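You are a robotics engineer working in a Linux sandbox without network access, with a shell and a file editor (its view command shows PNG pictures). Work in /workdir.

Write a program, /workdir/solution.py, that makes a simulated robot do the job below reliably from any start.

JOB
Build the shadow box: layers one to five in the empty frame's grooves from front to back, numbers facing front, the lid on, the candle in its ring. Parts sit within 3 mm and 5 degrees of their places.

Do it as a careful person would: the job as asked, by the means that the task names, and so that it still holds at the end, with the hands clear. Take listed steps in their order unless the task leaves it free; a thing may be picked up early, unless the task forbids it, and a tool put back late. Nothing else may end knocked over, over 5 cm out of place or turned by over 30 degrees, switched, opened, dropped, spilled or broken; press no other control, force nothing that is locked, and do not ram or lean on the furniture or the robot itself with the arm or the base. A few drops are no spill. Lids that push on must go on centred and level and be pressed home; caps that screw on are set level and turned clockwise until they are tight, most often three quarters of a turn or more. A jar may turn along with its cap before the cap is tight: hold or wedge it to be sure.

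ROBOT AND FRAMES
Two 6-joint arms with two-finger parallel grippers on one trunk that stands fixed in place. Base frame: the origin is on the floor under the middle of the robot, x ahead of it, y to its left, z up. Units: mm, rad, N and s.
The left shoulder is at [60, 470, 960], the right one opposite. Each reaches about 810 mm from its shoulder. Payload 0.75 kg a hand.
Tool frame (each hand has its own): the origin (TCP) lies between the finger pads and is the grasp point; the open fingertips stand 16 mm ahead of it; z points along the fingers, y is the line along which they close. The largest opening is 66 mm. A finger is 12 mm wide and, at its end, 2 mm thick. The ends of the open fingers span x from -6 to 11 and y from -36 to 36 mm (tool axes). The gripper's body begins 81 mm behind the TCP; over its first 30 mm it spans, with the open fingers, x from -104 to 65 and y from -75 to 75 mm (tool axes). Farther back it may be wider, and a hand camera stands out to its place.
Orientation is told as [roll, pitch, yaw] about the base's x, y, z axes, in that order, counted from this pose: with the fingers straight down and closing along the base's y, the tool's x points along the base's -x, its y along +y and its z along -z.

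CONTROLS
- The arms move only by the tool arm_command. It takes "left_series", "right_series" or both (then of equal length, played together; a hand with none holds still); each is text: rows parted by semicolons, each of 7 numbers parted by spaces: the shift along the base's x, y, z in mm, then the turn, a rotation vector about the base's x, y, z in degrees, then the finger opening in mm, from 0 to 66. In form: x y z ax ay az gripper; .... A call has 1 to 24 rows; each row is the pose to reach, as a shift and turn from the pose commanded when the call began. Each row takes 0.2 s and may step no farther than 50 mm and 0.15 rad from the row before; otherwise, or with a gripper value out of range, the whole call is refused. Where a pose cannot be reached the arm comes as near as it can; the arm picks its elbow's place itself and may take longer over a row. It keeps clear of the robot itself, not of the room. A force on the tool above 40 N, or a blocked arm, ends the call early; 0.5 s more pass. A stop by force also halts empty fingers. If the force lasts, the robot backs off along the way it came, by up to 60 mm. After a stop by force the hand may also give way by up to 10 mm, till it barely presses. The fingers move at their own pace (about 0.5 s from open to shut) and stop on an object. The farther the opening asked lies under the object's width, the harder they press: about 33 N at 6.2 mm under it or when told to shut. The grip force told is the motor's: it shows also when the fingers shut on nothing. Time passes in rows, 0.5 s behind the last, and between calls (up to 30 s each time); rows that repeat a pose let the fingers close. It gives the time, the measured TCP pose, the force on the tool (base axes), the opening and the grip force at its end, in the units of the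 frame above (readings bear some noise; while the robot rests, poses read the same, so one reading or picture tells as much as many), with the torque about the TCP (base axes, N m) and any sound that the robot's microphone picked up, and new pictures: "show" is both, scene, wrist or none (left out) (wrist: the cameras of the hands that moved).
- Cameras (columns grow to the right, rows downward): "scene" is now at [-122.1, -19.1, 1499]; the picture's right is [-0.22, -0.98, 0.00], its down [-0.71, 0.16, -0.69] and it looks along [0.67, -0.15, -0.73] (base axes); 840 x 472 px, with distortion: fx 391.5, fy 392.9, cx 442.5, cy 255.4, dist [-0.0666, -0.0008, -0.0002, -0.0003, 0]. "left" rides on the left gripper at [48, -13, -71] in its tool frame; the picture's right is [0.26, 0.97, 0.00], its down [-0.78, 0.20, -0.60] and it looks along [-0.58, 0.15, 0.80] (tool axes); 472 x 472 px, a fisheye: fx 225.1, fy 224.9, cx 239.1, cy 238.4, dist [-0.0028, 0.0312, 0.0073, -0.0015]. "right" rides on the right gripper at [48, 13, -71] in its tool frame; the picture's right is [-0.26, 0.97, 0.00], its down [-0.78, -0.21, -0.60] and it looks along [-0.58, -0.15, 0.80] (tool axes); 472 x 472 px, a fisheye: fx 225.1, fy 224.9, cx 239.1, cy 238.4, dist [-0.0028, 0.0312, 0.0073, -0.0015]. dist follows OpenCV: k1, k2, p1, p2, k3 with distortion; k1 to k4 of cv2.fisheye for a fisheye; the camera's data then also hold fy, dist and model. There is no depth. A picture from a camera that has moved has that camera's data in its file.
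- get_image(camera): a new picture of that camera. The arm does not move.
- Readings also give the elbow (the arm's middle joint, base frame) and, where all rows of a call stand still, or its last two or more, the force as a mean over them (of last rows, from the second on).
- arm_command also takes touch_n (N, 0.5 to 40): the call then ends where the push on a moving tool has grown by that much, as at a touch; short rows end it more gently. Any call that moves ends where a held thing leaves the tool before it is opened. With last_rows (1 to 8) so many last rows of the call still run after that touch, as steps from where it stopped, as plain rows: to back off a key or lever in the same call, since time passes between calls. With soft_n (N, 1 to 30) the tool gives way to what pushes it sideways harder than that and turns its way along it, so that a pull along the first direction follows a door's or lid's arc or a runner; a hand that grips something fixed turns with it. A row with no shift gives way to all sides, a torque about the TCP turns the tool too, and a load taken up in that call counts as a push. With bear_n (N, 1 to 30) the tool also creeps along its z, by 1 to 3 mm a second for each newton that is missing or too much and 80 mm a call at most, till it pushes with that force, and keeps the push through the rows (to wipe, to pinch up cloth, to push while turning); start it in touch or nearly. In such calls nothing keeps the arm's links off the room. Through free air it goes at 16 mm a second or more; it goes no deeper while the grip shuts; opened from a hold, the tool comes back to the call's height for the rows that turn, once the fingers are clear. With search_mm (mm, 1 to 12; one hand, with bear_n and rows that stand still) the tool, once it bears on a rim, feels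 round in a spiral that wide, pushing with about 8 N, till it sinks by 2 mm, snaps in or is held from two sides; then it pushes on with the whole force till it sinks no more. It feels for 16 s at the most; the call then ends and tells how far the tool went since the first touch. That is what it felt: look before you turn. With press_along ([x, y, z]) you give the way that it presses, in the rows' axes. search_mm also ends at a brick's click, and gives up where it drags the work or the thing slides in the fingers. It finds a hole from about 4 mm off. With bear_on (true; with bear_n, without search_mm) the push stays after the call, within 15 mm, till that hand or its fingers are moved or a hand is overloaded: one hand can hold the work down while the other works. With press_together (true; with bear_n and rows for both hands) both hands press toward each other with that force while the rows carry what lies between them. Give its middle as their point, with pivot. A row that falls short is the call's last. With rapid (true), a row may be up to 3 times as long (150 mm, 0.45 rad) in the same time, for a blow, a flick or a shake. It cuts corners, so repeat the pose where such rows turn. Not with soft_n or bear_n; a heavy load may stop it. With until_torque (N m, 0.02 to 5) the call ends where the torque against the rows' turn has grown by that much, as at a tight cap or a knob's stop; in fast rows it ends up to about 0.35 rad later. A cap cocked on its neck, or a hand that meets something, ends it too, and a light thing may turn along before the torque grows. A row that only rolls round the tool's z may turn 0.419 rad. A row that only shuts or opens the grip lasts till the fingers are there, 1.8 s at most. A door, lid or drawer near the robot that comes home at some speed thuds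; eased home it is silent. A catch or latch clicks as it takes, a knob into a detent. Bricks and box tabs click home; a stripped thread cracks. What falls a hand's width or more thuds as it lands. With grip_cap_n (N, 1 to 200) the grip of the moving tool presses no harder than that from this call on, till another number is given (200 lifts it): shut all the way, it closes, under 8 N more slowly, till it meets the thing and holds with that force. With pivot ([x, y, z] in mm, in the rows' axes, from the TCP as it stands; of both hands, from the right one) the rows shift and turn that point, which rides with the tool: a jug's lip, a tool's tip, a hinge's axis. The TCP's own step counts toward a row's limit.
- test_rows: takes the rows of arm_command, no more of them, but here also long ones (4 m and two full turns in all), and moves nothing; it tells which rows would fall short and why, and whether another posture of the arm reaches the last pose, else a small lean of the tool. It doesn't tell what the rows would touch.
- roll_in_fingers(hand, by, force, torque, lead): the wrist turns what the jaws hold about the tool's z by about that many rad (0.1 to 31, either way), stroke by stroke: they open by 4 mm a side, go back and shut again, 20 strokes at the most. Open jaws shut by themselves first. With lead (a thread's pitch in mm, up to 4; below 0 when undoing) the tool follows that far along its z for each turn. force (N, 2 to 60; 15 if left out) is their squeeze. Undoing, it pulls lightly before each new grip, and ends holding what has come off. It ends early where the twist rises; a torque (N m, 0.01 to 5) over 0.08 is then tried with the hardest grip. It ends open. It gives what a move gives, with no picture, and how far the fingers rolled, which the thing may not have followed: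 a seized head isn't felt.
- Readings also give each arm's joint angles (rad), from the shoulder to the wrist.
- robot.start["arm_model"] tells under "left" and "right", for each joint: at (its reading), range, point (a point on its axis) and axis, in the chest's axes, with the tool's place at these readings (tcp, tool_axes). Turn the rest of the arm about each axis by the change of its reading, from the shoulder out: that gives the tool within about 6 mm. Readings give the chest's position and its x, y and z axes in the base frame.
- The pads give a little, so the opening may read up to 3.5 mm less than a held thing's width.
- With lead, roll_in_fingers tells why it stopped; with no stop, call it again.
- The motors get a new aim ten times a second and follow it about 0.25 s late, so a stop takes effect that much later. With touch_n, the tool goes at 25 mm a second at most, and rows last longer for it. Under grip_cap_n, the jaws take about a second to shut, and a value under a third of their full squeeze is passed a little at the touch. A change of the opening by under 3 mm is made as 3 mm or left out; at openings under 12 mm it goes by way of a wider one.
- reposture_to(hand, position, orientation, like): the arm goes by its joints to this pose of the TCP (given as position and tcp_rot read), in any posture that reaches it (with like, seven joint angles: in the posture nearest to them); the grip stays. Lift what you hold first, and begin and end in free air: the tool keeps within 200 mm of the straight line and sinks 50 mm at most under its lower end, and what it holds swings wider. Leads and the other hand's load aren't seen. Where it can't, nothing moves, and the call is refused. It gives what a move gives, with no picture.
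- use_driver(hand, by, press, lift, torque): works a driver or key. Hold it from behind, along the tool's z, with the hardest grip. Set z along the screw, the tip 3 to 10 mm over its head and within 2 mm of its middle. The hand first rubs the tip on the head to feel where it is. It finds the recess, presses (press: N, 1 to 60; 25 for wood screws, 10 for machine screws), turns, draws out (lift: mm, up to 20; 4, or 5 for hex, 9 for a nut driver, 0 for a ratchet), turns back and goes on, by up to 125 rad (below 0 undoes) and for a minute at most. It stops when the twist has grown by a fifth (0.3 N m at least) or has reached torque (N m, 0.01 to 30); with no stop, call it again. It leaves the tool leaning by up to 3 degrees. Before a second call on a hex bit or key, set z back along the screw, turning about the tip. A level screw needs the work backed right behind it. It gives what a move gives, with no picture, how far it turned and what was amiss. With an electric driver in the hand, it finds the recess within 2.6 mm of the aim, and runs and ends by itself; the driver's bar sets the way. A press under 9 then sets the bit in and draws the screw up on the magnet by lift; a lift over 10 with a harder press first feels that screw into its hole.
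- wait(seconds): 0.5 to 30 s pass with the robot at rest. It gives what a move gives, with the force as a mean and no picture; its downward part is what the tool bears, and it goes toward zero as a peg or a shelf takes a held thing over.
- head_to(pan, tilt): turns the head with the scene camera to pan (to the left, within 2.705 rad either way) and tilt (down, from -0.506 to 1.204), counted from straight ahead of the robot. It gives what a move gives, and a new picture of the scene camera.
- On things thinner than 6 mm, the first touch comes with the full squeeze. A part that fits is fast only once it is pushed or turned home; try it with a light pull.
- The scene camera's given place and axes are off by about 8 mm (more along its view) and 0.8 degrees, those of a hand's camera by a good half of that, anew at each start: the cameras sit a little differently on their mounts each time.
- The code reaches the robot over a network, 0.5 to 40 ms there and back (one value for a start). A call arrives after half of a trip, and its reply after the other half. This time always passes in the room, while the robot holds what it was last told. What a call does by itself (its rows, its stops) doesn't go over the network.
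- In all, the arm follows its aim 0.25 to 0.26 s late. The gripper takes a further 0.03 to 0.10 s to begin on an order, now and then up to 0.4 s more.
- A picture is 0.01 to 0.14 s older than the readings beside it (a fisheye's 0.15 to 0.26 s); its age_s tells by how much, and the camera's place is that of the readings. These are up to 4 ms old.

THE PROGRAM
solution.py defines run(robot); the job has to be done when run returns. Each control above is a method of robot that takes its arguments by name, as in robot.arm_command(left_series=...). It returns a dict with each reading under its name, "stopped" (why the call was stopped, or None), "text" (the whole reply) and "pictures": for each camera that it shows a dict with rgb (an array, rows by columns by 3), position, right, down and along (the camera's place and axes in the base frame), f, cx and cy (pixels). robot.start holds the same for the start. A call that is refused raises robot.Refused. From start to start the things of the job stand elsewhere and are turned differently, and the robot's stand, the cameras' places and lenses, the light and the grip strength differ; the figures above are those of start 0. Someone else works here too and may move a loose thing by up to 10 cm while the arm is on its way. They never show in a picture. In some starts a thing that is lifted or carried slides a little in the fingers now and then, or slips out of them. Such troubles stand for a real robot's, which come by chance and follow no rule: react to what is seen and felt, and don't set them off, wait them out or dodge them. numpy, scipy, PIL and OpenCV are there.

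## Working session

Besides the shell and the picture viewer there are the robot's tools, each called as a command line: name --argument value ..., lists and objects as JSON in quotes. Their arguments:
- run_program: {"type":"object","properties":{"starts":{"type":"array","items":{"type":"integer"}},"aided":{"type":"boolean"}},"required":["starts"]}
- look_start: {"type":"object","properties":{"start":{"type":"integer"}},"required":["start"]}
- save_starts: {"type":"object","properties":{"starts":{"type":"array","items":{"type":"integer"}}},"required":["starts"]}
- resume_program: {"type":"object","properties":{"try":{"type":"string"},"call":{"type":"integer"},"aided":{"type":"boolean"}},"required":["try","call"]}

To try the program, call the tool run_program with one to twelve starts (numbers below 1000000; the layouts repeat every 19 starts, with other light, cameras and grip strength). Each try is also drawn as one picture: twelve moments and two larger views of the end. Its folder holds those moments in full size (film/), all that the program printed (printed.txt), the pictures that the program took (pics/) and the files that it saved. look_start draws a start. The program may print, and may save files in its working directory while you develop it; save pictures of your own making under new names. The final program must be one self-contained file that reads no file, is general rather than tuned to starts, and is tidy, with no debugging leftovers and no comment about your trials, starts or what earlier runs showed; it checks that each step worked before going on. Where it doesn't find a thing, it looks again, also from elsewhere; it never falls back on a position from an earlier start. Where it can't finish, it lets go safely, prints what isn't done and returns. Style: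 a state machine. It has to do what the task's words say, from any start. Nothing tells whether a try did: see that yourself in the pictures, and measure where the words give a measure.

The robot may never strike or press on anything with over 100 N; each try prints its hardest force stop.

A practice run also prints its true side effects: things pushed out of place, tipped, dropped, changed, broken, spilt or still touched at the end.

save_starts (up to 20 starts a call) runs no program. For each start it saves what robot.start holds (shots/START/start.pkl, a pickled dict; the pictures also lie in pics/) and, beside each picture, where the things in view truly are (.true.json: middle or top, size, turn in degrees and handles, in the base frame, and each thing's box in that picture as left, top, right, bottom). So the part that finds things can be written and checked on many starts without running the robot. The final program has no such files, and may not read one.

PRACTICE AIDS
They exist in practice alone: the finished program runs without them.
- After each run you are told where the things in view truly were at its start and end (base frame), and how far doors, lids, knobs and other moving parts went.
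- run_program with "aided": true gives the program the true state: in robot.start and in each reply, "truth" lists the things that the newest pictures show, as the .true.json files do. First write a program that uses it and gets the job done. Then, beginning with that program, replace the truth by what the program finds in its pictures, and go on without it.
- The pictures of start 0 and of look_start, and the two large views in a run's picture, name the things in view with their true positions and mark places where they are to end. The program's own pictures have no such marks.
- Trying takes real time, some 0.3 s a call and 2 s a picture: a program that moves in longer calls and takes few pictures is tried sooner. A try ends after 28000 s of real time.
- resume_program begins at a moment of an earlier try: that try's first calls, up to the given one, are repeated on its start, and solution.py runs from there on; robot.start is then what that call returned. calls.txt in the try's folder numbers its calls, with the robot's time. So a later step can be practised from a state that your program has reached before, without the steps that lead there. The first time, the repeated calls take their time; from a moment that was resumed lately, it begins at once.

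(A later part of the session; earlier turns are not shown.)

```bash
cd /workdir && cat src/60_plan.py src/50_bench.py
```

```text
# ---------------------------------------------------------------- planning

PARKED = {hand: pose([270, 500 * SIDE[hand], 1040], TOOL_DOWN) for hand in HANDS}
OFF_LIMITS = [Body(Shape([box((180, 900), (-900, 900), (700, 775), GREY, False)]), pose()),
              Body(Shape([box((-300, -150), (-90, 90), (830, 1600), GREY, False)]), pose())]


def pinch(yaw, tilt, pad=(2.9, 0, 8)):
    """The tool pose that has a point between its pads at the origin; tilt leans it to the camera's side."""
    return pose(turn=yaw * UP) @ pose(turn=[0, -tilt, 0]) @ pose(turn=TOOL_DOWN) @ inverse(pose(pad))


class Part:
    """How a part may be held and how it goes home.  Heights count from where it rests."""

    def __init__(self, name, seat, spot, grips, symmetry, thickness, opening, over, lift, mouth, clear, drop, feet, play):
        self.name, self.seat, self.spot, self.flat = name, seat, np.array(spot, float), name in LAYERS
        self.grips = [pose(spot) @ grip for grip in grips]
        self.turns = [pose(turn=2 * np.pi * step / symmetry * UP) for step in range(symmetry)]
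        self.thickness, self.opening = thickness, opening
        self.over = over  # where the fingertips are just above it
        self.lift = lift  # frees it from where it stands
        self.mouth = mouth  # where it meets the frame
        self.clear = clear  # where it may swing over the frame
        self.drop = drop  # how far it may slide home by itself
        self.feet = np.array(feet, float)  # the points that have to be aimed
        self.play = np.array(play)  # how well, along the frame's x and y

    def between_pads(self, hold):
        """The spot where it is held, with z up the part and y along the jaws, in the tool's axes."""
        up = unit(hold[:3, 2] * [1, 0, 1])
        return pose(apply(hold, self.spot) * [1, 0, 1], np.stack([np.cross([0, 1, 0], up), [0, 1, 0], up], 1))

    def snug(self, hold):
        """A pose in the tool's axes, set true between the pads as the jaws do it."""
        pads = self.between_pads(hold)
        spin = yaw_of(inverse(pads) @ hold)
        return pads @ pose(turn=(np.pi * round(spin / np.pi) if self.flat else spin) * UP) @ pose(-self.spot)


def layer_part(number):
    grips = [pinch(yaw, tilt * DEG) for yaw in (0, np.pi) for tilt in range(-45, 61, 5)]
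    return Part(number, groove(number), (tab_place(number), 0, 103), grips, symmetry=1, thickness=2, opening=15, over=28, lift=125, mouth=RIM - FLOOR,
                clear=120, drop=26, feet=[(-59, 0, 0), (59, 0, 0)], play=(0.4, 1.2))


PARTS = [layer_part(number) for number in LAYERS] + [
    Part("lid", LID_SEAT, (0, 0, 45), [pinch(yaw * DEG, tilt * DEG) for yaw in range(0, 180, 15)
                           for tilt in range(-30, 41, 10)],
         symmetry=2, thickness=19, opening=44, over=26, lift=60, mouth=7, clear=30, drop=0,
         feet=[(x, y, 0) for x in (-74, 74) for y in (-37, 37)], play=(0.55, 0.55)),
    Part("candle", CANDLE_SEAT, (0, 0, 58), [pinch(0, tilt * DEG, (x, 0, 3)) for tilt in range(-65, 66, 5) for x in (-1, 3)],
         symmetry=24, thickness=30, opening=56, over=30, lift=100, mouth=11, clear=18, drop=4, feet=[(0, 0, 0)], play=(0.8, 0.8))]


class Plan:
    """Which hand takes a part, how, and how it sets it down."""

    def __init__(self, hand, grip, turn, seat, release):
        self.hand, self.grip, self.turn, self.seat, self.release = hand, grip, turn, seat, release


def crowding(gap):
    return np.inf if gap < 1.5 else (max(0.0, 9 - gap) / 7.5) ** 2


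def plan_for(part, bench, arms):
    """The plan that strains an arm least and keeps the hand farthest from all else, or None."""
    body, frame = bench.things[part.name], bench.things["frame"].pose
    others = bench.bodies(but=[body])

    def effort(hand, tool, heights):
        return arms[hand].strain(np.array([lifted(tool, height) for height in heights])).max()

    def room(hand, tool, opening):
        return clearance(limbs(hand, tool, opening), others, 9)

    def taking(hand, grip, turn):
        tool = body.pose @ turn @ grip
        cost = effort(hand, tool, (0, part.lift))
        if cost < np.inf:
            cost += crowding(min(room(hand, tool, part.opening), room(hand, lifted(tool, 20), part.opening),
                                 clearance([Body(HAND, tool)], [body], 9)))
        return cost

    def setting(hand, grip, turn, release):
        tool = frame @ part.seat @ turn @ grip
        cost = effort(hand, tool, (release, part.clear + 20)) + (release / 20) ** 2
        if cost < np.inf:
            cost += crowding(room(hand, lifted(tool, release), part.thickness + 10))
        return cost

    best, best_cost = None, np.inf
    for grip in sorted(part.grips, key=lambda grip: grip[2, 2]):
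        for hand in HANDS:
            cost = 1.5 * (1 + grip[2, 2]) / (1 - np.cos(45 * DEG))
            if cost >= best_cost:
                continue
            taken, turn = min((taking(hand, grip, turn), index) for index, turn in enumerate(part.turns))
            if cost + taken >= best_cost:
                continue
            placed, seat, release = min((setting(hand, grip, turn, release), index, release)
                                        for index, turn in enumerate(part.turns) for release in range(0, part.drop + 1, 4))
            if cost + taken + placed < best_cost:
                best, best_cost = Plan(hand, grip, part.turns[turn], part.seat @ part.turns[seat], release), cost + taken + placed
    return best


class Maze:
    """Finds for an arm a way between two tool poses on which the bodies that it moves keep off all obstacles."""

    SWEEP = np.array([2, 2, 1.5, 1, 1, 1])  # about how far each joint swings the hand

    def __init__(self, hand, start, goal, bodies_at, obstacles):
        self.hand, self.bodies_at, self.obstacles = hand, bodies_at, obstacles
        self.first, self.last = joints_of(hand, np.array([start, goal]))[0]
        self.ends = [(tool[:3, 3], clearance(bodies_at(tool), obstacles, 25)) for tool in (start, goal)]
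        self.low = np.min([JOINT_LOW * [1, 1, 1, 1, 0, 1] + 0.1, self.first, self.last], axis=0)
        self.high = np.max([JOINT_HIGH - 0.1, self.first, self.last], axis=0)
        self.random = np.random.default_rng(0)

    def _length(self, start, end):
        return np.abs((end - start) * self.SWEEP).max()

    def _steps(self, corners):
        return np.vstack([np.linspace(start, end, 2 + int(self._length(start, end) / 0.12))[1:]
                          for start, end in zip(corners, corners[1:])])

    def _free(self, corners, room):
        for joints in self.random.permutation(self._steps(corners)):
            tool = tool_of(self.hand, joints)
            needed = min(room, *(gap - 3 + 0.1 * np.linalg.norm(tool[:3, 3] - place) for place, gap in self.ends))
            if clearance(self.bodies_at(tool), self.obstacles, 25) < needed:
                return False
        return True

    def _arched(self):
        for rise in np.arange(6)[:, None] * [0, -0.08, 0, 0, 0.08, 0]:
            inner = [self.first + share * (self.last - self.first) + rise for share in (0.04, 0.96)]
            corners = [self.first, *np.clip(inner, self.low, self.high), self.last]
            if self._free(corners, 25):
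                return corners
        return None

    def _grown(self):
        """Grows a tree of free moves from each end till the two meet, then cuts the corners."""
        trees = [[self.first]], [[self.last]]
        for attempt in range(500):
            own, other = trees[attempt % 2], trees[1 - attempt % 2]
            aim = self.first + self.random.uniform(0, 1, 6) * (self.last - self.first) + self.random.normal(0, 0.4, 6)
            branch = min(own, key=lambda chain: self._length(chain[-1], aim))
            step = (aim - branch[-1]) * self.random.uniform(0.2, 0.9) / self._length(branch[-1], aim)
            node = np.clip(branch[-1] + step, self.low, self.high)
            if not self._free([branch[-1], node], 20):
                continue
            own.append(branch + [node])
            meeting = min(other, key=lambda chain: self._length(chain[-1], node))
            if self._free([node, meeting[-1]], 20):
                corners = (own[-1] + meeting[::-1])[::1 - 2 * (attempt % 2)]
                for index in range(len(corners) - 2, 0, -1):
                    if self._free([corners[index - 1], corners[index + 1]], 20):
                        del corners[index]
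                return corners
        return None

    def way(self):
        corners = self._arched() or self._grown()
        return corners and [tool_of(self.hand, joints) for joints in self._steps(corners)]


def lookouts(arm, sample, points, dislike, scene, obstacles):
    """Tool poses from which an arm's camera sees some points well, the best first.

    sample is a picture of that camera; dislike gives a cost for each direction to look from.
    """
    azimuth, elevation, distance, roll = np.array(np.meshgrid(
        np.arange(0, 360, 10) * DEG, np.array([22, 32, 42, 55]) * DEG, (200, 240, 290), np.arange(-90, 91, 30) * DEG)
    ).reshape(4, -1)
    away = np.stack([np.cos(azimuth) * np.cos(elevation), np.sin(azimuth) * np.cos(elevation), np.sin(elevation)], 1)
    right = unit(np.cross(UP, away))
    cameras = np.tile(np.eye(4), (len(away), 1, 1))
    cameras[:, :3, :3] = (np.stack([right, np.cross(right, away), -away], 2)
                          @ Rotation.from_euler("ZX", np.stack([roll, np.full_like(roll, -22 * DEG)], 1)).as_matrix())
    cameras[:, :3, 3] = points.mean(0) + distance[:, None] * away
    tools = cameras @ inverse(arm.mount)
    cost = arm.strain(tools) + dislike(away) + (distance - 200) / 80 + 0.1 * roll ** 2
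    found = []
    for index in np.argsort(cost)[:min(1500, np.isfinite(cost).sum())]:
        if len(found) >= 3 and cost[index] > sorted(entry[0] for entry in found)[2]:
            break
        bodies, eye = limbs(arm.hand, tools[index], 66), cameras[index, :3, 3]
        if clearance(bodies, obstacles, 25) < 25:
            continue
        sample.pose = cameras[index]
        seen = cast(scene + bodies, eye, unit(points - eye))[0] > np.linalg.norm(points - eye, axis=1) - 10
        seen &= sample.inside(sample.project(points), 15)
        found.append((cost[index] + 6 * (1 - seen.mean()), tools[index]))
    return [tool for _, tool in sorted(found, key=lambda entry: entry[0])]


# ---------------------------------------------------------------- what is where

SHAPES = {"mat": MAT, "sample": SAMPLE, "frame": FRAME, "lid": LID, "candle": CANDLE, "holder": HOLDER, **LAYERS}
STANDING = ("mat", "sample", "frame", "lid", "candle", "holder")
WHOLE_BENCH = ((400, 0), (260, 680))
ON_THE_MAT = (0.0002, 0.0002, 0.01, 2.5, 2.5, 0.05)
NUDGED = (0.0002, 0.0002, 0.06, 8.0, 8.0, 0.05)
OVERVIEW = (0.012, 0.012, 0.012, 6.0, 6.0, 6.0)
IN_A_SLOT = (0.04, 0.001, 0.004, 0.8, 0.4, 0.1)


def title(name):
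    return f"layer {name}" if name in LAYERS else f"the {name}"


def in_slot(holder, y, reversed_, lean=0.0):
    return holder @ pose([0, y, SLOT_FLOOR], [lean, 0, 0]) @ pose(turn=np.pi * reversed_ * UP)


class Bench:
    """The things as last seen, and which of them stand in the holder or on the frame."""

    def __init__(self):
        self.things, self.support = {}, {}

    def group(self, name):
        return [self.things[member] for member in self.members(name)]

    def bodies(self, but=()):
        return [body for body in self.things.values() if body not in but] + [Body(PLATFORM, pose())]

    def standing(self):
        """The names of the things that stand on the mat by themselves, and of the mat."""
        return [name for name in self.things if name not in self.support]

    def members(self, name):
        """The name of the thing that carries this one, followed by those of all that it carries."""
        root = self.support.get(name, name)
        return [root] + [part for part, under in self.support.items() if under == root]

    def register(self, view, riders, hiding, spread, roots):
        """Puts a camera and some things right by each other, and tells how well each of them fits the picture.

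        riders are bodies that move with the camera; hiding are others that may be in the way.
        """
        freedoms, names = [Freedom([view] + riders, view.pose, spread)], []
        for root in roots:
            group = self.group(root)
            freedoms.append(Freedom(group, pose(group[0].middle), ON_THE_MAT))
            freedoms += [Freedom([layer], layer.pose, IN_A_SLOT) for layer in group[1:] if root == "holder"]
            names += self.members(root)
        fit = Fit(self.bodies() + riders + hiding, [(view, [self.things[name]]) for name in names], freedoms)
        fit.search().refine((4, 3))
        for root in roots:
            if root != "mat":
                self._follow(view, root, fit.scene)
        fit.refine((2, 1.5))
        qualities = {}
        for name in names:
            some = np.isin(np.arange(len(names)), [names.index(one) for one in (self.members(name) if name in roots else [name])])
            if fit.counts[some].sum() >= 25:
                qualities[name] = np.average(fit.qualities[some], weights=fit.counts[some])
        return fit, qualities

    def _follow(self, view, name, scene):
        """Moves a thing that fits a picture poorly to a place near by, if it fits better there."""
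        group = self.group(name)
        before = Fit(scene, [(view, group)], [Freedom(group, pose(group[0].middle), ON_THE_MAT)])
        if before.refine((2,)).quality < 0.8:
            fit = Fit(scene, [(view, group)], [Freedom(group, pose(group[0].middle), NUDGED)])
            if fit.search(300).refine((3, 2)).quality < before.quality + 0.05:
                fit.undo()

    def update(self, view, hiding, wanted):
        """Checks in an overview that things stand where they did, looks for those that don't, and lists the missing."""
        qualities = self.register(view, [], hiding, OVERVIEW, self.standing())[1] if self.things else {}
        return [name for name in wanted if qualities.get(name, 0) < 0.5 and not self.find(view, name, hiding)]

    def face_layers(self, view, hiding):
        """Finds for each layer in the holder which way it faces and leans, by its outline and its white label."""
        for number in self.members("holder")[1:]:
            layer, start, guesses = self.things[number], self.things[number].pose, []
            label = [(tab_place(number) + x, 0, z) for x in (-6.5, 6.5) for z in range(94, 110, 2)]
            for turn in (0, np.pi):
                layer.pose = start @ pose(turn=turn * UP)
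                fit = Fit(self.bodies() + hiding, [(view, [layer])], [Freedom([layer], layer.pose, IN_A_SLOT)])
                quality = fit.search(100).refine().quality
                colour = WHITE if apply(inverse(layer.pose), view.pose[:3, 3])[1] < 0 else LAYER_COLOURS[number]
                guesses.append((quality + view.colour_share(colour, apply(layer.pose, label)), layer.pose))
            layer.pose = max(guesses, key=lambda guess: guess[0])[1]

    def find(self, view, name, hiding):
        """Looks for a thing, with all that it carries, anywhere at first and later near where it was."""
        known = name in self.things
        group = self.group(name) if known else [Body(SHAPES[name], pose())]
        others = self.bodies(but=group) + hiding
        if known:
            shape = merged(group)
            places = likely_places(view, shape, (group[0].pose[:2, 3], (170, 170)))
            guesses = [(score, Body(shape, place)) for score, place in places[:5]]
        elif name == "holder":
            guesses = [self._filled_holder(view, place) for _, place in likely_places(view, FULL_HOLDER, WHOLE_BENCH)[:12]]
            guesses = sorted(guesses, key=lambda guess: -guess[0])[:4]
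        else:
            guesses = [(score, Body(SHAPES[name], place))
                       for score, place in likely_places(view, SHAPES[name], WHOLE_BENCH)[:5]]
        best, best_merit = None, 0.0
        for score, body in guesses:
            freedom = Freedom([body], pose(body.middle), (0.004, 0.004, 0.05, 4, 4, 4))
            fit = Fit(others + [body], [(view, [body])], [freedom])
            quality = fit.search(300).refine().quality
            if quality > 0.45 and score > 0.25 and quality + score > best_merit:
                best, best_merit = body, quality + score
        if best is None:
            return False
        motion = self._levelled(view, best) @ inverse(group[0].pose)
        for body in group:
            body.pose = motion @ body.pose
        self.things[name] = group[0]
        if not known and name == "holder":
            for number, y in self._slots(view, best.pose)[1].items():
                self.things[number] = Body(LAYERS[number], self._facing(view, group[0].pose, y))
                self.support[number] = "holder"
        return True

    @staticmethod
    def _levelled(view, body):
        """The pose on the mat that looks most like the body's pose from this camera."""
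        sight = body.middle - view.pose[:3, 3]
        place = body.pose[:3, 3] + sight * (MAT_TOP - body.pose[2, 3]) / sight[2]
        return pose(place, yaw_of(body.pose) * UP)

    @staticmethod
    def _facing(view, holder, y):
        return in_slot(holder, y, apply(inverse(holder), view.pose[:3, 3])[1] > 0)

    @staticmethod
    def _slots(view, holder):
        """Tells by the colours of their top bars which layer stands in which slot, and how well that fits."""
        bar = [(x, 0, z) for x in range(-50, 51, 5) for z in (82, 86)]
        bars = np.array([[apply(in_slot(holder, y, False, lean * DEG), bar) for lean in range(-6, 7, 2)]
                         for y in SLOT_PLACES])
        shares = np.array([view.colour_share(colour, bars).max(1) for colour in LAYER_COLOURS.values()])
        rows, slots = linear_sum_assignment(-shares)
        return shares[rows, slots].mean(), {number: SLOT_PLACES[slot] for number, slot in zip(LAYER_COLOURS, slots)}

    def _filled_holder(self, view, place):
        score, slots = self._slots(view, place)
        layers = [Body(LAYERS[number], self._facing(view, place, y)) for number, y in slots.items()]
        return score, Body(merged([Body(HOLDER, place)] + layers), place)
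```

```bash
cd /workdir && cat src/10_geometry.py src/20_shapes.py src/40_arm.py
```

```text
"""Builds the shadow box: five layers into the frame, the lid on, the candle into its ring.

The head camera finds the things.  Every grasp and every fit is then steered by a hand
camera, by laying 3-D models of the parts onto the edges in its picture.
Units are mm and rad; poses are 4 x 4 matrices in the base frame.
"""
from functools import cached_property

import cv2
import numpy as np
from numpy.linalg import inv as inverse
from scipy.optimize import linear_sum_assignment
from scipy.spatial import ConvexHull
from scipy.spatial.transform import Rotation

DEG = np.pi / 180
UP = np.array([0.0, 0.0, 1.0])
HANDS = ("left", "right")
SIDE = {"left": 1.0, "right": -1.0}


# ---------------------------------------------------------------- geometry

def pose(position=(0, 0, 0), turn=(0, 0, 0)):
    """A pose from a position and a rotation vector or matrix."""
    turn = np.asarray(turn, float)
    result = np.eye(4)
    result[:3, :3] = turn if turn.ndim == 2 else cv2.Rodrigues(turn)[0]
    result[:3, 3] = position
    return result


def apply(m, points):
    return np.asarray(points, float) @ m[:3, :3].T + m[:3, 3]


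def turn_of(m):
    return Rotation.from_matrix(m[:3, :3]).as_rotvec()


def yaw_of(m):
    return np.arctan2(m[1, 0], m[0, 0])


def lean_of(m):
    return np.arccos(np.clip(m[2, 2], -1, 1))


def lifted(m, height):
    return pose(height * UP) @ m


def blend(start, end, share):
    turn = pose(turn=share * turn_of(end @ inverse(start))) @ start
    return pose(start[:3, 3] + share * (end[:3, 3] - start[:3, 3]), turn[:3, :3])


def wrap(angle):
    return (angle + np.pi) % (2 * np.pi) - np.pi


def unit(vectors):
    return vectors / (np.linalg.norm(vectors, axis=-1, keepdims=True) + 1e-12)


class Solid:
    """A convex piece of one colour.  Its edges are looked for in pictures if it is traced."""

    def __init__(self, corners, colour, traced=True):
        hull = ConvexHull(np.asarray(corners, float))
        self.corners, self.colour, self.traced = hull.points, colour, traced
        self.planes = hull.equations[np.unique(hull.equations.round(5) + 0.0, axis=0, return_index=True)[1]]
        self.edges = []
        normals = hull.equations[:, :3]
        for face, neighbours in enumerate(hull.neighbors):
            for opposite, other in enumerate(neighbours):
                if face < other and normals[face] @ normals[other] < 0.9999:
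                    ends = hull.points[np.delete(hull.simplices[face], opposite)]
                    self.edges.append([ends[0], ends[1], normals[face], normals[other]])


def box(xs, ys, zs, colour, traced=True):
    return Solid([(x, y, z) for x in xs for y in ys for z in zs], colour, traced)


def column(centre, rings, colour, traced=True):
    """An upright round piece, given as (radius, height) pairs."""
    angles = np.arange(24) * np.pi / 12
    return Solid([(centre[0] + r * np.cos(a), centre[1] + r * np.sin(a), z) for r, z in rings for a in angles],
                 colour, traced)


class Shape:
    """Some solids that move as one."""

    def __init__(self, solids):
        counts = [len(s.planes) for s in solids]
        self.solids = solids
        self.planes = np.vstack([s.planes for s in solids])
        self.first = np.cumsum([0] + counts[:-1])
        self.owner = np.repeat(np.arange(len(solids)), counts)
        self.colours = np.array([s.colour for s in solids], float)
        self.edges = np.array([e for s in solids if s.traced for e in s.edges]).reshape(-1, 4, 3)
        self.wires = np.vstack([np.linspace(e[0], e[1], 2 + int(np.linalg.norm(e[1] - e[0]) / 5))
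                                for s in solids for e in s.edges])
        self.wires = self.wires[np.unique((self.wires / 2).round(), axis=0, return_index=True)[1]]
        corners = np.vstack([s.corners for s in solids])
        self.low, self.high = corners.min(0), corners.max(0)

    def cast(self, origin, rays, shrink=0.0):
        """Distance, colour and normal of what each ray meets first."""
        slope = rays @ self.planes[:, :3].T
        slope[np.abs(slope) < 1e-9] = 1e-9
        along = -(self.planes[:, :3] @ origin + self.planes[:, 3] + shrink) / slope
        entries = np.where(slope < 0, along, -np.inf)
        enter = np.maximum.reduceat(entries, self.first, axis=1)
        leave = np.minimum.reduceat(np.where(slope > 0, along, np.inf), self.first, axis=1)
        distance = np.where((enter < leave) & (enter > 0), enter, np.inf)
        solid = distance.argmin(1)
        face = np.where(self.owner == solid[:, None], entries, -np.inf).argmax(1)
        return distance.min(1), self.colours[solid], self.planes[face, :3]

    def may_meet(self, origin, rays):
        rays = np.where(np.abs(rays) < 1e-9, 1e-9, rays)
        a, b = (self.low - origin) / rays, (self.high - origin) / rays
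        leave = np.maximum(a, b).min(1)
        return (np.minimum(a, b).max(1) <= leave) & (leave > 0)

    def gap(self, points, enough):
        """About how near the nearest point comes to the shape, or enough if none comes nearer than that."""
        points = points[np.all((points > self.low - enough) & (points < self.high + enough), axis=1)]
        heights = points @ self.planes[:, :3].T + self.planes[:, 3]
        return np.maximum.reduceat(heights, self.first, axis=1).min(initial=enough)


class Body:
    def __init__(self, shape, place):
        self.shape, self.pose = shape, place

    @property
    def middle(self):
        return apply(self.pose, (self.shape.low + self.shape.high) / 2)

    @property
    def radius(self):
        return np.linalg.norm(self.shape.high - self.shape.low) / 2


def clearance(bodies, others, enough=20.0):
    for body in bodies:
        for other in others:
            if np.linalg.norm(body.middle - other.middle) < body.radius + other.radius + enough:
                between = inverse(other.pose) @ body.pose
                enough = min(enough, other.shape.gap(apply(between, body.shape.wires), max(enough, 0.0)),
                             body.shape.gap(apply(inverse(between), other.shape.wires), max(enough, 0.0)))
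    return enough


def merged(bodies):
    """One shape of several bodies, in the axes of the first."""
    return Shape([Solid(apply(inverse(bodies[0].pose) @ body.pose, solid.corners), solid.colour, solid.traced)
                  for body in bodies for solid in body.shape.solids])

# ---------------------------------------------------------------- the things

MAT_TOP = 749.0
WOOD, RIB, GROOVE, PAPER = (160, 127, 84), (205, 178, 125), (108, 88, 58), (215, 205, 170)
WALNUT, KNOB, BRASS, WAX = (68, 52, 45), (98, 70, 60), (175, 135, 45), (205, 198, 168)
FLAME, TEAL, WHITE, BLACK = (205, 150, 60), (60, 112, 111), (215, 215, 215), (2, 2, 2)
LAYER_COLOURS = {1: (42, 85, 58), 2: (125, 36, 44), 3: (42, 135, 132), 4: (98, 76, 138), 5: (31, 49, 100)}
GREY, ANY_LAYER = (55, 55, 58), (60, 60, 90)
SCENERY_HEIGHTS = {1: 30, 2: 40, 3: 45, 4: 60, 5: 85}

# The frame's axes: x to the right as seen from the front, y from its front face to the back, z up from the mat.
FLOOR, RIM = 10.3, 106.0
LID_SEAT = pose([0, 33, 99])
CANDLE_SEAT = pose([0, 92, FLOOR])
SLOT_FLOOR, SLOT_PLACES = 8.0, (-60, -30, 0, 30, 60)


def groove(number):
    return pose([0, 4 + 10 * number, FLOOR])


def tab_place(number):
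    return 22.0 * (number - 3)


def both_sides(xs, ys, zs, colour):
    return [box([side * x for x in xs], ys, zs, colour) for side in (1, -1)]


def frame_solids():
    solids = [box((-70, 70), (0, 115), (0, FLOOR), WOOD), box((-54, 54), (63, 65.9), (21, 96), PAPER)]
    solids += both_sides((60, 70), (0, 66), (0, RIM), WOOD) + both_sides((54, 60), (6, 60), (0, 99), GROOVE)
    for ys in ((0, 6), (60, 66)):
        solids += [box((-61, 61), ys, zs, WOOD) for zs in ((0, 21.2), (95.4, RIM))]
        solids += both_sides((53.5, 61), ys, (0, 100), WOOD)
    for rib in range(6):
        solids += both_sides((54, 60), (max(6, 7.6 + 10 * rib - 2 * (rib == 0)), min(60, 10.4 + 10 * rib)),
                             (RIM - 0.3, RIM), RIB)
    angles = np.arange(17) * np.pi / 8
    for pair in zip(angles, angles[1:]):
        corners = [(r * np.cos(a), r * np.sin(a), z) for r in (16.7, 22) for a in pair for z in (-5, 11)]
        solids.append(Solid(apply(CANDLE_SEAT, corners), BRASS))
    return solids


def lid_solids(y=0.0, z=0.0):
    return [box((-74, 74), (y - 37, y + 37), (z, z + 33.5), WOOD), column((0, y), [(9.5, z + 30), (9.5, z + 53)], KNOB)]


def layer_shape(number):
    """A layer stands on its origin, with x to the right as seen from its numbered side."""
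    x, colour = tab_place(number), LAYER_COLOURS[number]
    return Shape([box((-59, 59), (-1, 1), (0, 10), colour), box((-59, 59), (-1, 1), (78, 90), colour),
                  *both_sides((54, 59), (-1, 1), (0, 90), colour),
                  box((-58, 58), (-0.99, 0.99), (5, SCENERY_HEIGHTS[number]), colour, traced=False),
                  box((x - 10, x + 10), (-1, 1), (89, 113), colour), box((x - 8, x + 8), (-1.1, 0), (91, 111), WHITE)])


FRAME = Shape(frame_solids())
LID = Shape(lid_solids())
SAMPLE = Shape([box((-70, 70), (0, 66), (0, RIM), WOOD), box((-70, 70), (0, 115), (0, FLOOR), WOOD)] + lid_solids(33, 99))
CANDLE = Shape([column((0, 0), [(15, 0), (15, 68.5)], WAX), column((0, 0), [(2, 68), (3.5, 76), (0.5, 88)], FLAME)])
HOLDER = Shape([box((-66, 66), (-75, 75), (0, 21), WALNUT)])
FULL_HOLDER = Shape(HOLDER.solids + [box((-59, 59), (y - 3, y + 3), (20, 98), ANY_LAYER) for y in SLOT_PLACES])
LAYERS = {number: layer_shape(number) for number in LAYER_COLOURS}
MAT = Shape([box((-390, 390), (-117.5, 117.5), (-9, 0), TEAL)])
PLATFORM = Shape([box((-400, 180), (-620, 620), (800, 833), GREY, traced=False)])


def finger_shape(side, whole):
    """One finger, with y counted from its pad.  Only the edges of its tip are looked for."""
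    tip = [(x, y, 16) for x in (-2.05, 7.86) for y in (0.07, 1.5)]
    tip += [(14.9, 2.2, -8), (-10.2, 2.2, -8), (12.7, 11.9, -8), (-10.2, 11.9, -8)]
    pieces = [tip]
    if whole:
        pieces = [[(x, y, 17) for x in (-3, 9) for y in (0, 2)]
                  + [(x, y, -16) for x in (-14, 18.5) for y in (2.5, 17)],
                  [(x, y, z) for x, z in ((18, -15), (25, -22), (28, -32), (24, -75), (-28, -75), (-26, -40), (-14, -15))
                   for y in (2.5, 18 if z > -20 else 30)]]
    shape = Shape([Solid([(x, side * y, z) for x, y, z in piece], BLACK, not whole) for piece in pieces])
    shape.edges = shape.edges[shape.edges[:, :2, 2].max(1, initial=0) > 0]
    return shape


FINGERS = {side: finger_shape(side, True) for side in (1, -1)}
FINGER_TIPS = {side: finger_shape(side, False) for side in (1, -1)}
HAND = Shape([box((-104, 66), (-75, 75), (-135, -81), BLACK, False), box((28, 70), (-35, 35), (-81, -64), BLACK, False),
              box((-45, 45), (-50, 50), (-245, -135), BLACK, False)])
FOREARM_SHAPE = Shape([box((-40, 300), (-45, 45), (-45, 45), BLACK, False)])


def gripper(tool, width):
    return [Body(HAND, tool)] + [Body(FINGERS[side], tool @ pose([0, side * width / 2, 0])) for side in (1, -1)]


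# ---------------------------------------------------------------- the arms' build

UPPER_ARM, UPPER_BEND, FOREARM, WRIST_TO_TCP = 306.0, 0.197, 300.0, 199.7
JOINT_LOW = np.array([-3.05, -1.81, 0.04, -3.05, -1.83, -3.05])
JOINT_HIGH = np.array([3.05, 1.22, 3.10, 3.05, 2.19, 3.05])
WRIST_TO_TOOL = np.array([[0.0, 0, 1], [0, 1, 0], [-1, 0, 0]])
TOOL_DOWN = np.diag([-1.0, 1.0, -1.0])


def shoulder(hand):
    return np.array([60.0, 470.0 * SIDE[hand], 960.0])


def forearm_axes(joints):
    return Rotation.from_euler("ZY", np.stack([joints[..., 0], joints[..., 1] + joints[..., 2] - np.pi / 2], -1))


def elbow_of(hand, joints):
    swing, lift = joints[..., 0], joints[..., 1] + UPPER_BEND
    way = np.stack([np.sin(lift) * np.cos(swing), np.sin(lift) * np.sin(swing), np.cos(lift)], -1)
    return shoulder(hand) + UPPER_ARM * way


def tool_of(hand, joints):
    """The tool pose for six joint angles, all counted as on the right arm."""
    forearm = forearm_axes(joints)
    axes = (forearm * Rotation.from_euler("XYX", joints[3:])).as_matrix() @ WRIST_TO_TOOL
    return pose(elbow_of(hand, joints) + forearm.apply([FOREARM, 0, 0]) + WRIST_TO_TCP * axes[:, 2], axes)


def joints_of(hand, tools):
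    """Joint angles for tool poses, and how far each wrist centre then is from the shoulder."""
    reach = tools[..., :3, 3] - WRIST_TO_TCP * tools[..., :3, 2] - shoulder(hand)
    stretch = np.linalg.norm(reach, axis=-1)
    bend = np.arccos(np.clip((stretch ** 2 - UPPER_ARM ** 2 - FOREARM ** 2) / (2 * UPPER_ARM * FOREARM), -1, 1))
    lift = np.arccos(reach[..., 2] / stretch) - np.arctan2(FOREARM * np.sin(bend), UPPER_ARM + FOREARM * np.cos(bend))
    arm = np.stack([np.arctan2(reach[..., 1], reach[..., 0]), lift - UPPER_BEND, bend + UPPER_BEND], -1)
    wrist = forearm_axes(arm).inv() * Rotation.from_matrix(tools[..., :3, :3] @ WRIST_TO_TOOL.T)
    return np.concatenate([arm, wrist.as_euler("XYX")], -1), stretch


def limbs(hand, tool, width):
    """The bodies of an arm, from the fingers to the elbow."""
    joints = joints_of(hand, tool)[0]
    return gripper(tool, width) + [Body(FOREARM_SHAPE, pose(elbow_of(hand, joints), forearm_axes(joints).as_matrix()))]


class Trouble(Exception):
    """A step did not work out."""


class Arm:
    """One arm.  Its readings are put right by joint offsets that are learnt from pictures."""

    # Each joint has to travel this far to get over its friction and play.
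    RUN_UP = np.array([0.025, 0.05, 0.05, 0.04, 0.035, 0.035])

    def __init__(self, robot, hand):
        self.robot, self.hand = robot, hand
        self.offsets = np.zeros(9)
        self.doubt = np.diag([0.012] * 3 + [0.045] * 3 + [8.0] * 3) ** 2
        self.note(robot.start)
        self.aim, self.opening = self.reading, min(66.0, self.width)
        self.mount = inverse(self.reading) @ View(robot.start["pictures"][hand]).pose

    def note(self, reply):
        axes = Rotation.from_euler("xyz", reply[self.hand + "_tcp_rot"]).as_matrix() @ TOOL_DOWN
        self.reading = pose(reply[self.hand + "_position"], axes)
        self.width, self.push = reply[self.hand + "_grip_width"], reply[self.hand + "_contact_force"][2]

    def _tool(self, offsets):
        return pose(offsets[6:]) @ tool_of(self.hand, joints_of(self.hand, self.reading)[0] + offsets[:6])

    @property
    def tool(self):
        return self._tool(self.offsets)

    def bodies(self):
        return limbs(self.hand, self.tool, self.width)

    def strain(self, tools):
        """How near tool poses bring the arm to its limits: 0 at ease, 1 close to a limit, infinite beyond."""
        joints, stretch = joints_of(self.hand, pose(-self.offsets[6:]) @ tools)
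        room = np.minimum(joints - JOINT_LOW, JOINT_HIGH - joints).min(-1)
        nearness = np.max([(stretch - 520) / 65, (330 - stretch) / 90, (0.45 - room) / 0.33,
                           (0.55 - joints[..., 4]) / 0.33], axis=0)
        return np.where(nearness > 1.2, np.inf, np.maximum(nearness, 0) ** 2)

    def learn(self, tool):
        """One Kalman step on the offsets, from the tool pose that a picture showed."""
        def miss(offsets):
            guess = self._tool(offsets)
            return np.concatenate([tool[:3, 3] - guess[:3, 3], turn_of(tool @ inverse(guess))])

        self.doubt = self.doubt + np.diag([0.003] * 6 + [1.2] * 3) ** 2
        slope = np.array([miss(self.offsets) - miss(self.offsets + step) for step in np.eye(9) * 1e-4]).T * 1e4
        gain = self.doubt @ slope.T @ inverse(slope @ self.doubt @ slope.T + np.diag([0.1] * 3 + [0.0005] * 3) ** 2)
        for _ in range(2):
            self.offsets = self.offsets + gain @ miss(self.offsets)
        self.doubt = self.doubt - gain @ slope @ self.doubt

    def _send(self, rows, **options):
        text = ";".join(" ".join(f"{value:.3f}" for value in (*row, self.opening)) for row in rows)
        reply = self.robot.arm_command(**{self.hand + "_series": text}, **options)
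        self.note(reply)
        return reply["stopped"]

    def move(self, path, pace=25.0, gain=1.0):
        """Leads the tool through poses at up to pace mm a row (one figure, or one for each leg).

        gain is the share that is made good of how far the last move fell short.
        """
        joints = joints_of(self.hand, pose(-self.offsets[6:]) @ np.array(path))[0] - self.offsets[:6]
        corners = [blend(self.aim, self.reading, gain)] + [tool_of(self.hand, angles) for angles in joints]
        aims = []
        for start, end, step in zip(corners, corners[1:], np.broadcast_to(pace, len(joints))):
            way = max(np.linalg.norm(end[:3, 3] - start[:3, 3]), 300 * np.linalg.norm(turn_of(end @ inverse(start))))
            aims += [blend(start, end, share) for share in np.linspace(0, 1, 2 + int(way / step))[1:]]
        aims.append(aims[-1])
        self.aim = corners[0]
        for first in range(0, len(aims), 24):
            batch = aims[first:first + 24]
            stopped = self._send([(*(aim[:3, 3] - self.aim[:3, 3]), *turn_of(aim @ inverse(self.aim)) / DEG)
                                  for aim in batch])
            self.aim = batch[-1]
            if stopped or np.linalg.norm(self.reading[:3, 3] - self.aim[:3, 3]) > 45:
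                self.aim = self.reading
                raise Trouble(f"the {self.hand} arm stopped: {stopped or 'it fell short'}")

    def settle(self, tool, run_up, gain):
        """Comes straight down to a pose, each time with the same run-up of every joint, so that friction repeats."""
        above = lifted(tool, run_up)
        there, here, beyond = joints_of(self.hand, np.array([above, tool, lifted(tool, -30)]))[0]
        side = np.where(there - beyond < -0.006, -1, 1)
        extra = side * np.clip(self.RUN_UP - side * (there - here), 0, self.RUN_UP)
        swing = [self.tool] + [tool_of(self.hand, there + share * extra) for share in (1, 1, 0.7, 0.45, 0.28, 0.15, 0.05)]
        swing = [lifted(one, max(0.0, above[2, 3] - one[2, 3])) for one in swing]
        descent = [lifted(tool, height) for height in (run_up, 8, 4, 2, 0, 0)]
        self.move(swing + descent, [14] * len(swing) + [7] * len(descent), gain)

    def home_in(self, tool, run_up, is_there):
        """Settles on a pose again and again, till is_there accepts the tool's pose."""
        for attempt in range(12):
            self.settle(tool, run_up, 1.0 if attempt < 2 else 0.5)
            if is_there(self.tool):
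                return

    def grip(self, opening):
        self.opening = opening
        self._send([np.zeros(6)] * 2)

    def look(self):
        view = View(self.robot.get_image(camera=self.hand)["pictures"][self.hand])
        view.pose = self.tool @ self.mount
        return view

    def calibrate(self):
        """Finds from the fingertips in the picture how the camera sits on the hand."""
        view, tool = self.look(), self.tool
        tips = [Body(FINGER_TIPS[side], tool @ pose([0, side * self.width / 2, 0])) for side in (1, -1)]
        fit = Fit(tips, [(view, tips)], [Freedom([view], view.pose, (0.006, 0.006, 0.006, 3, 3, 6))])
        if fit.search().refine().quality > 0.6:
            self.mount = inverse(tool) @ view.pose
        return fit.quality > 0.6
```

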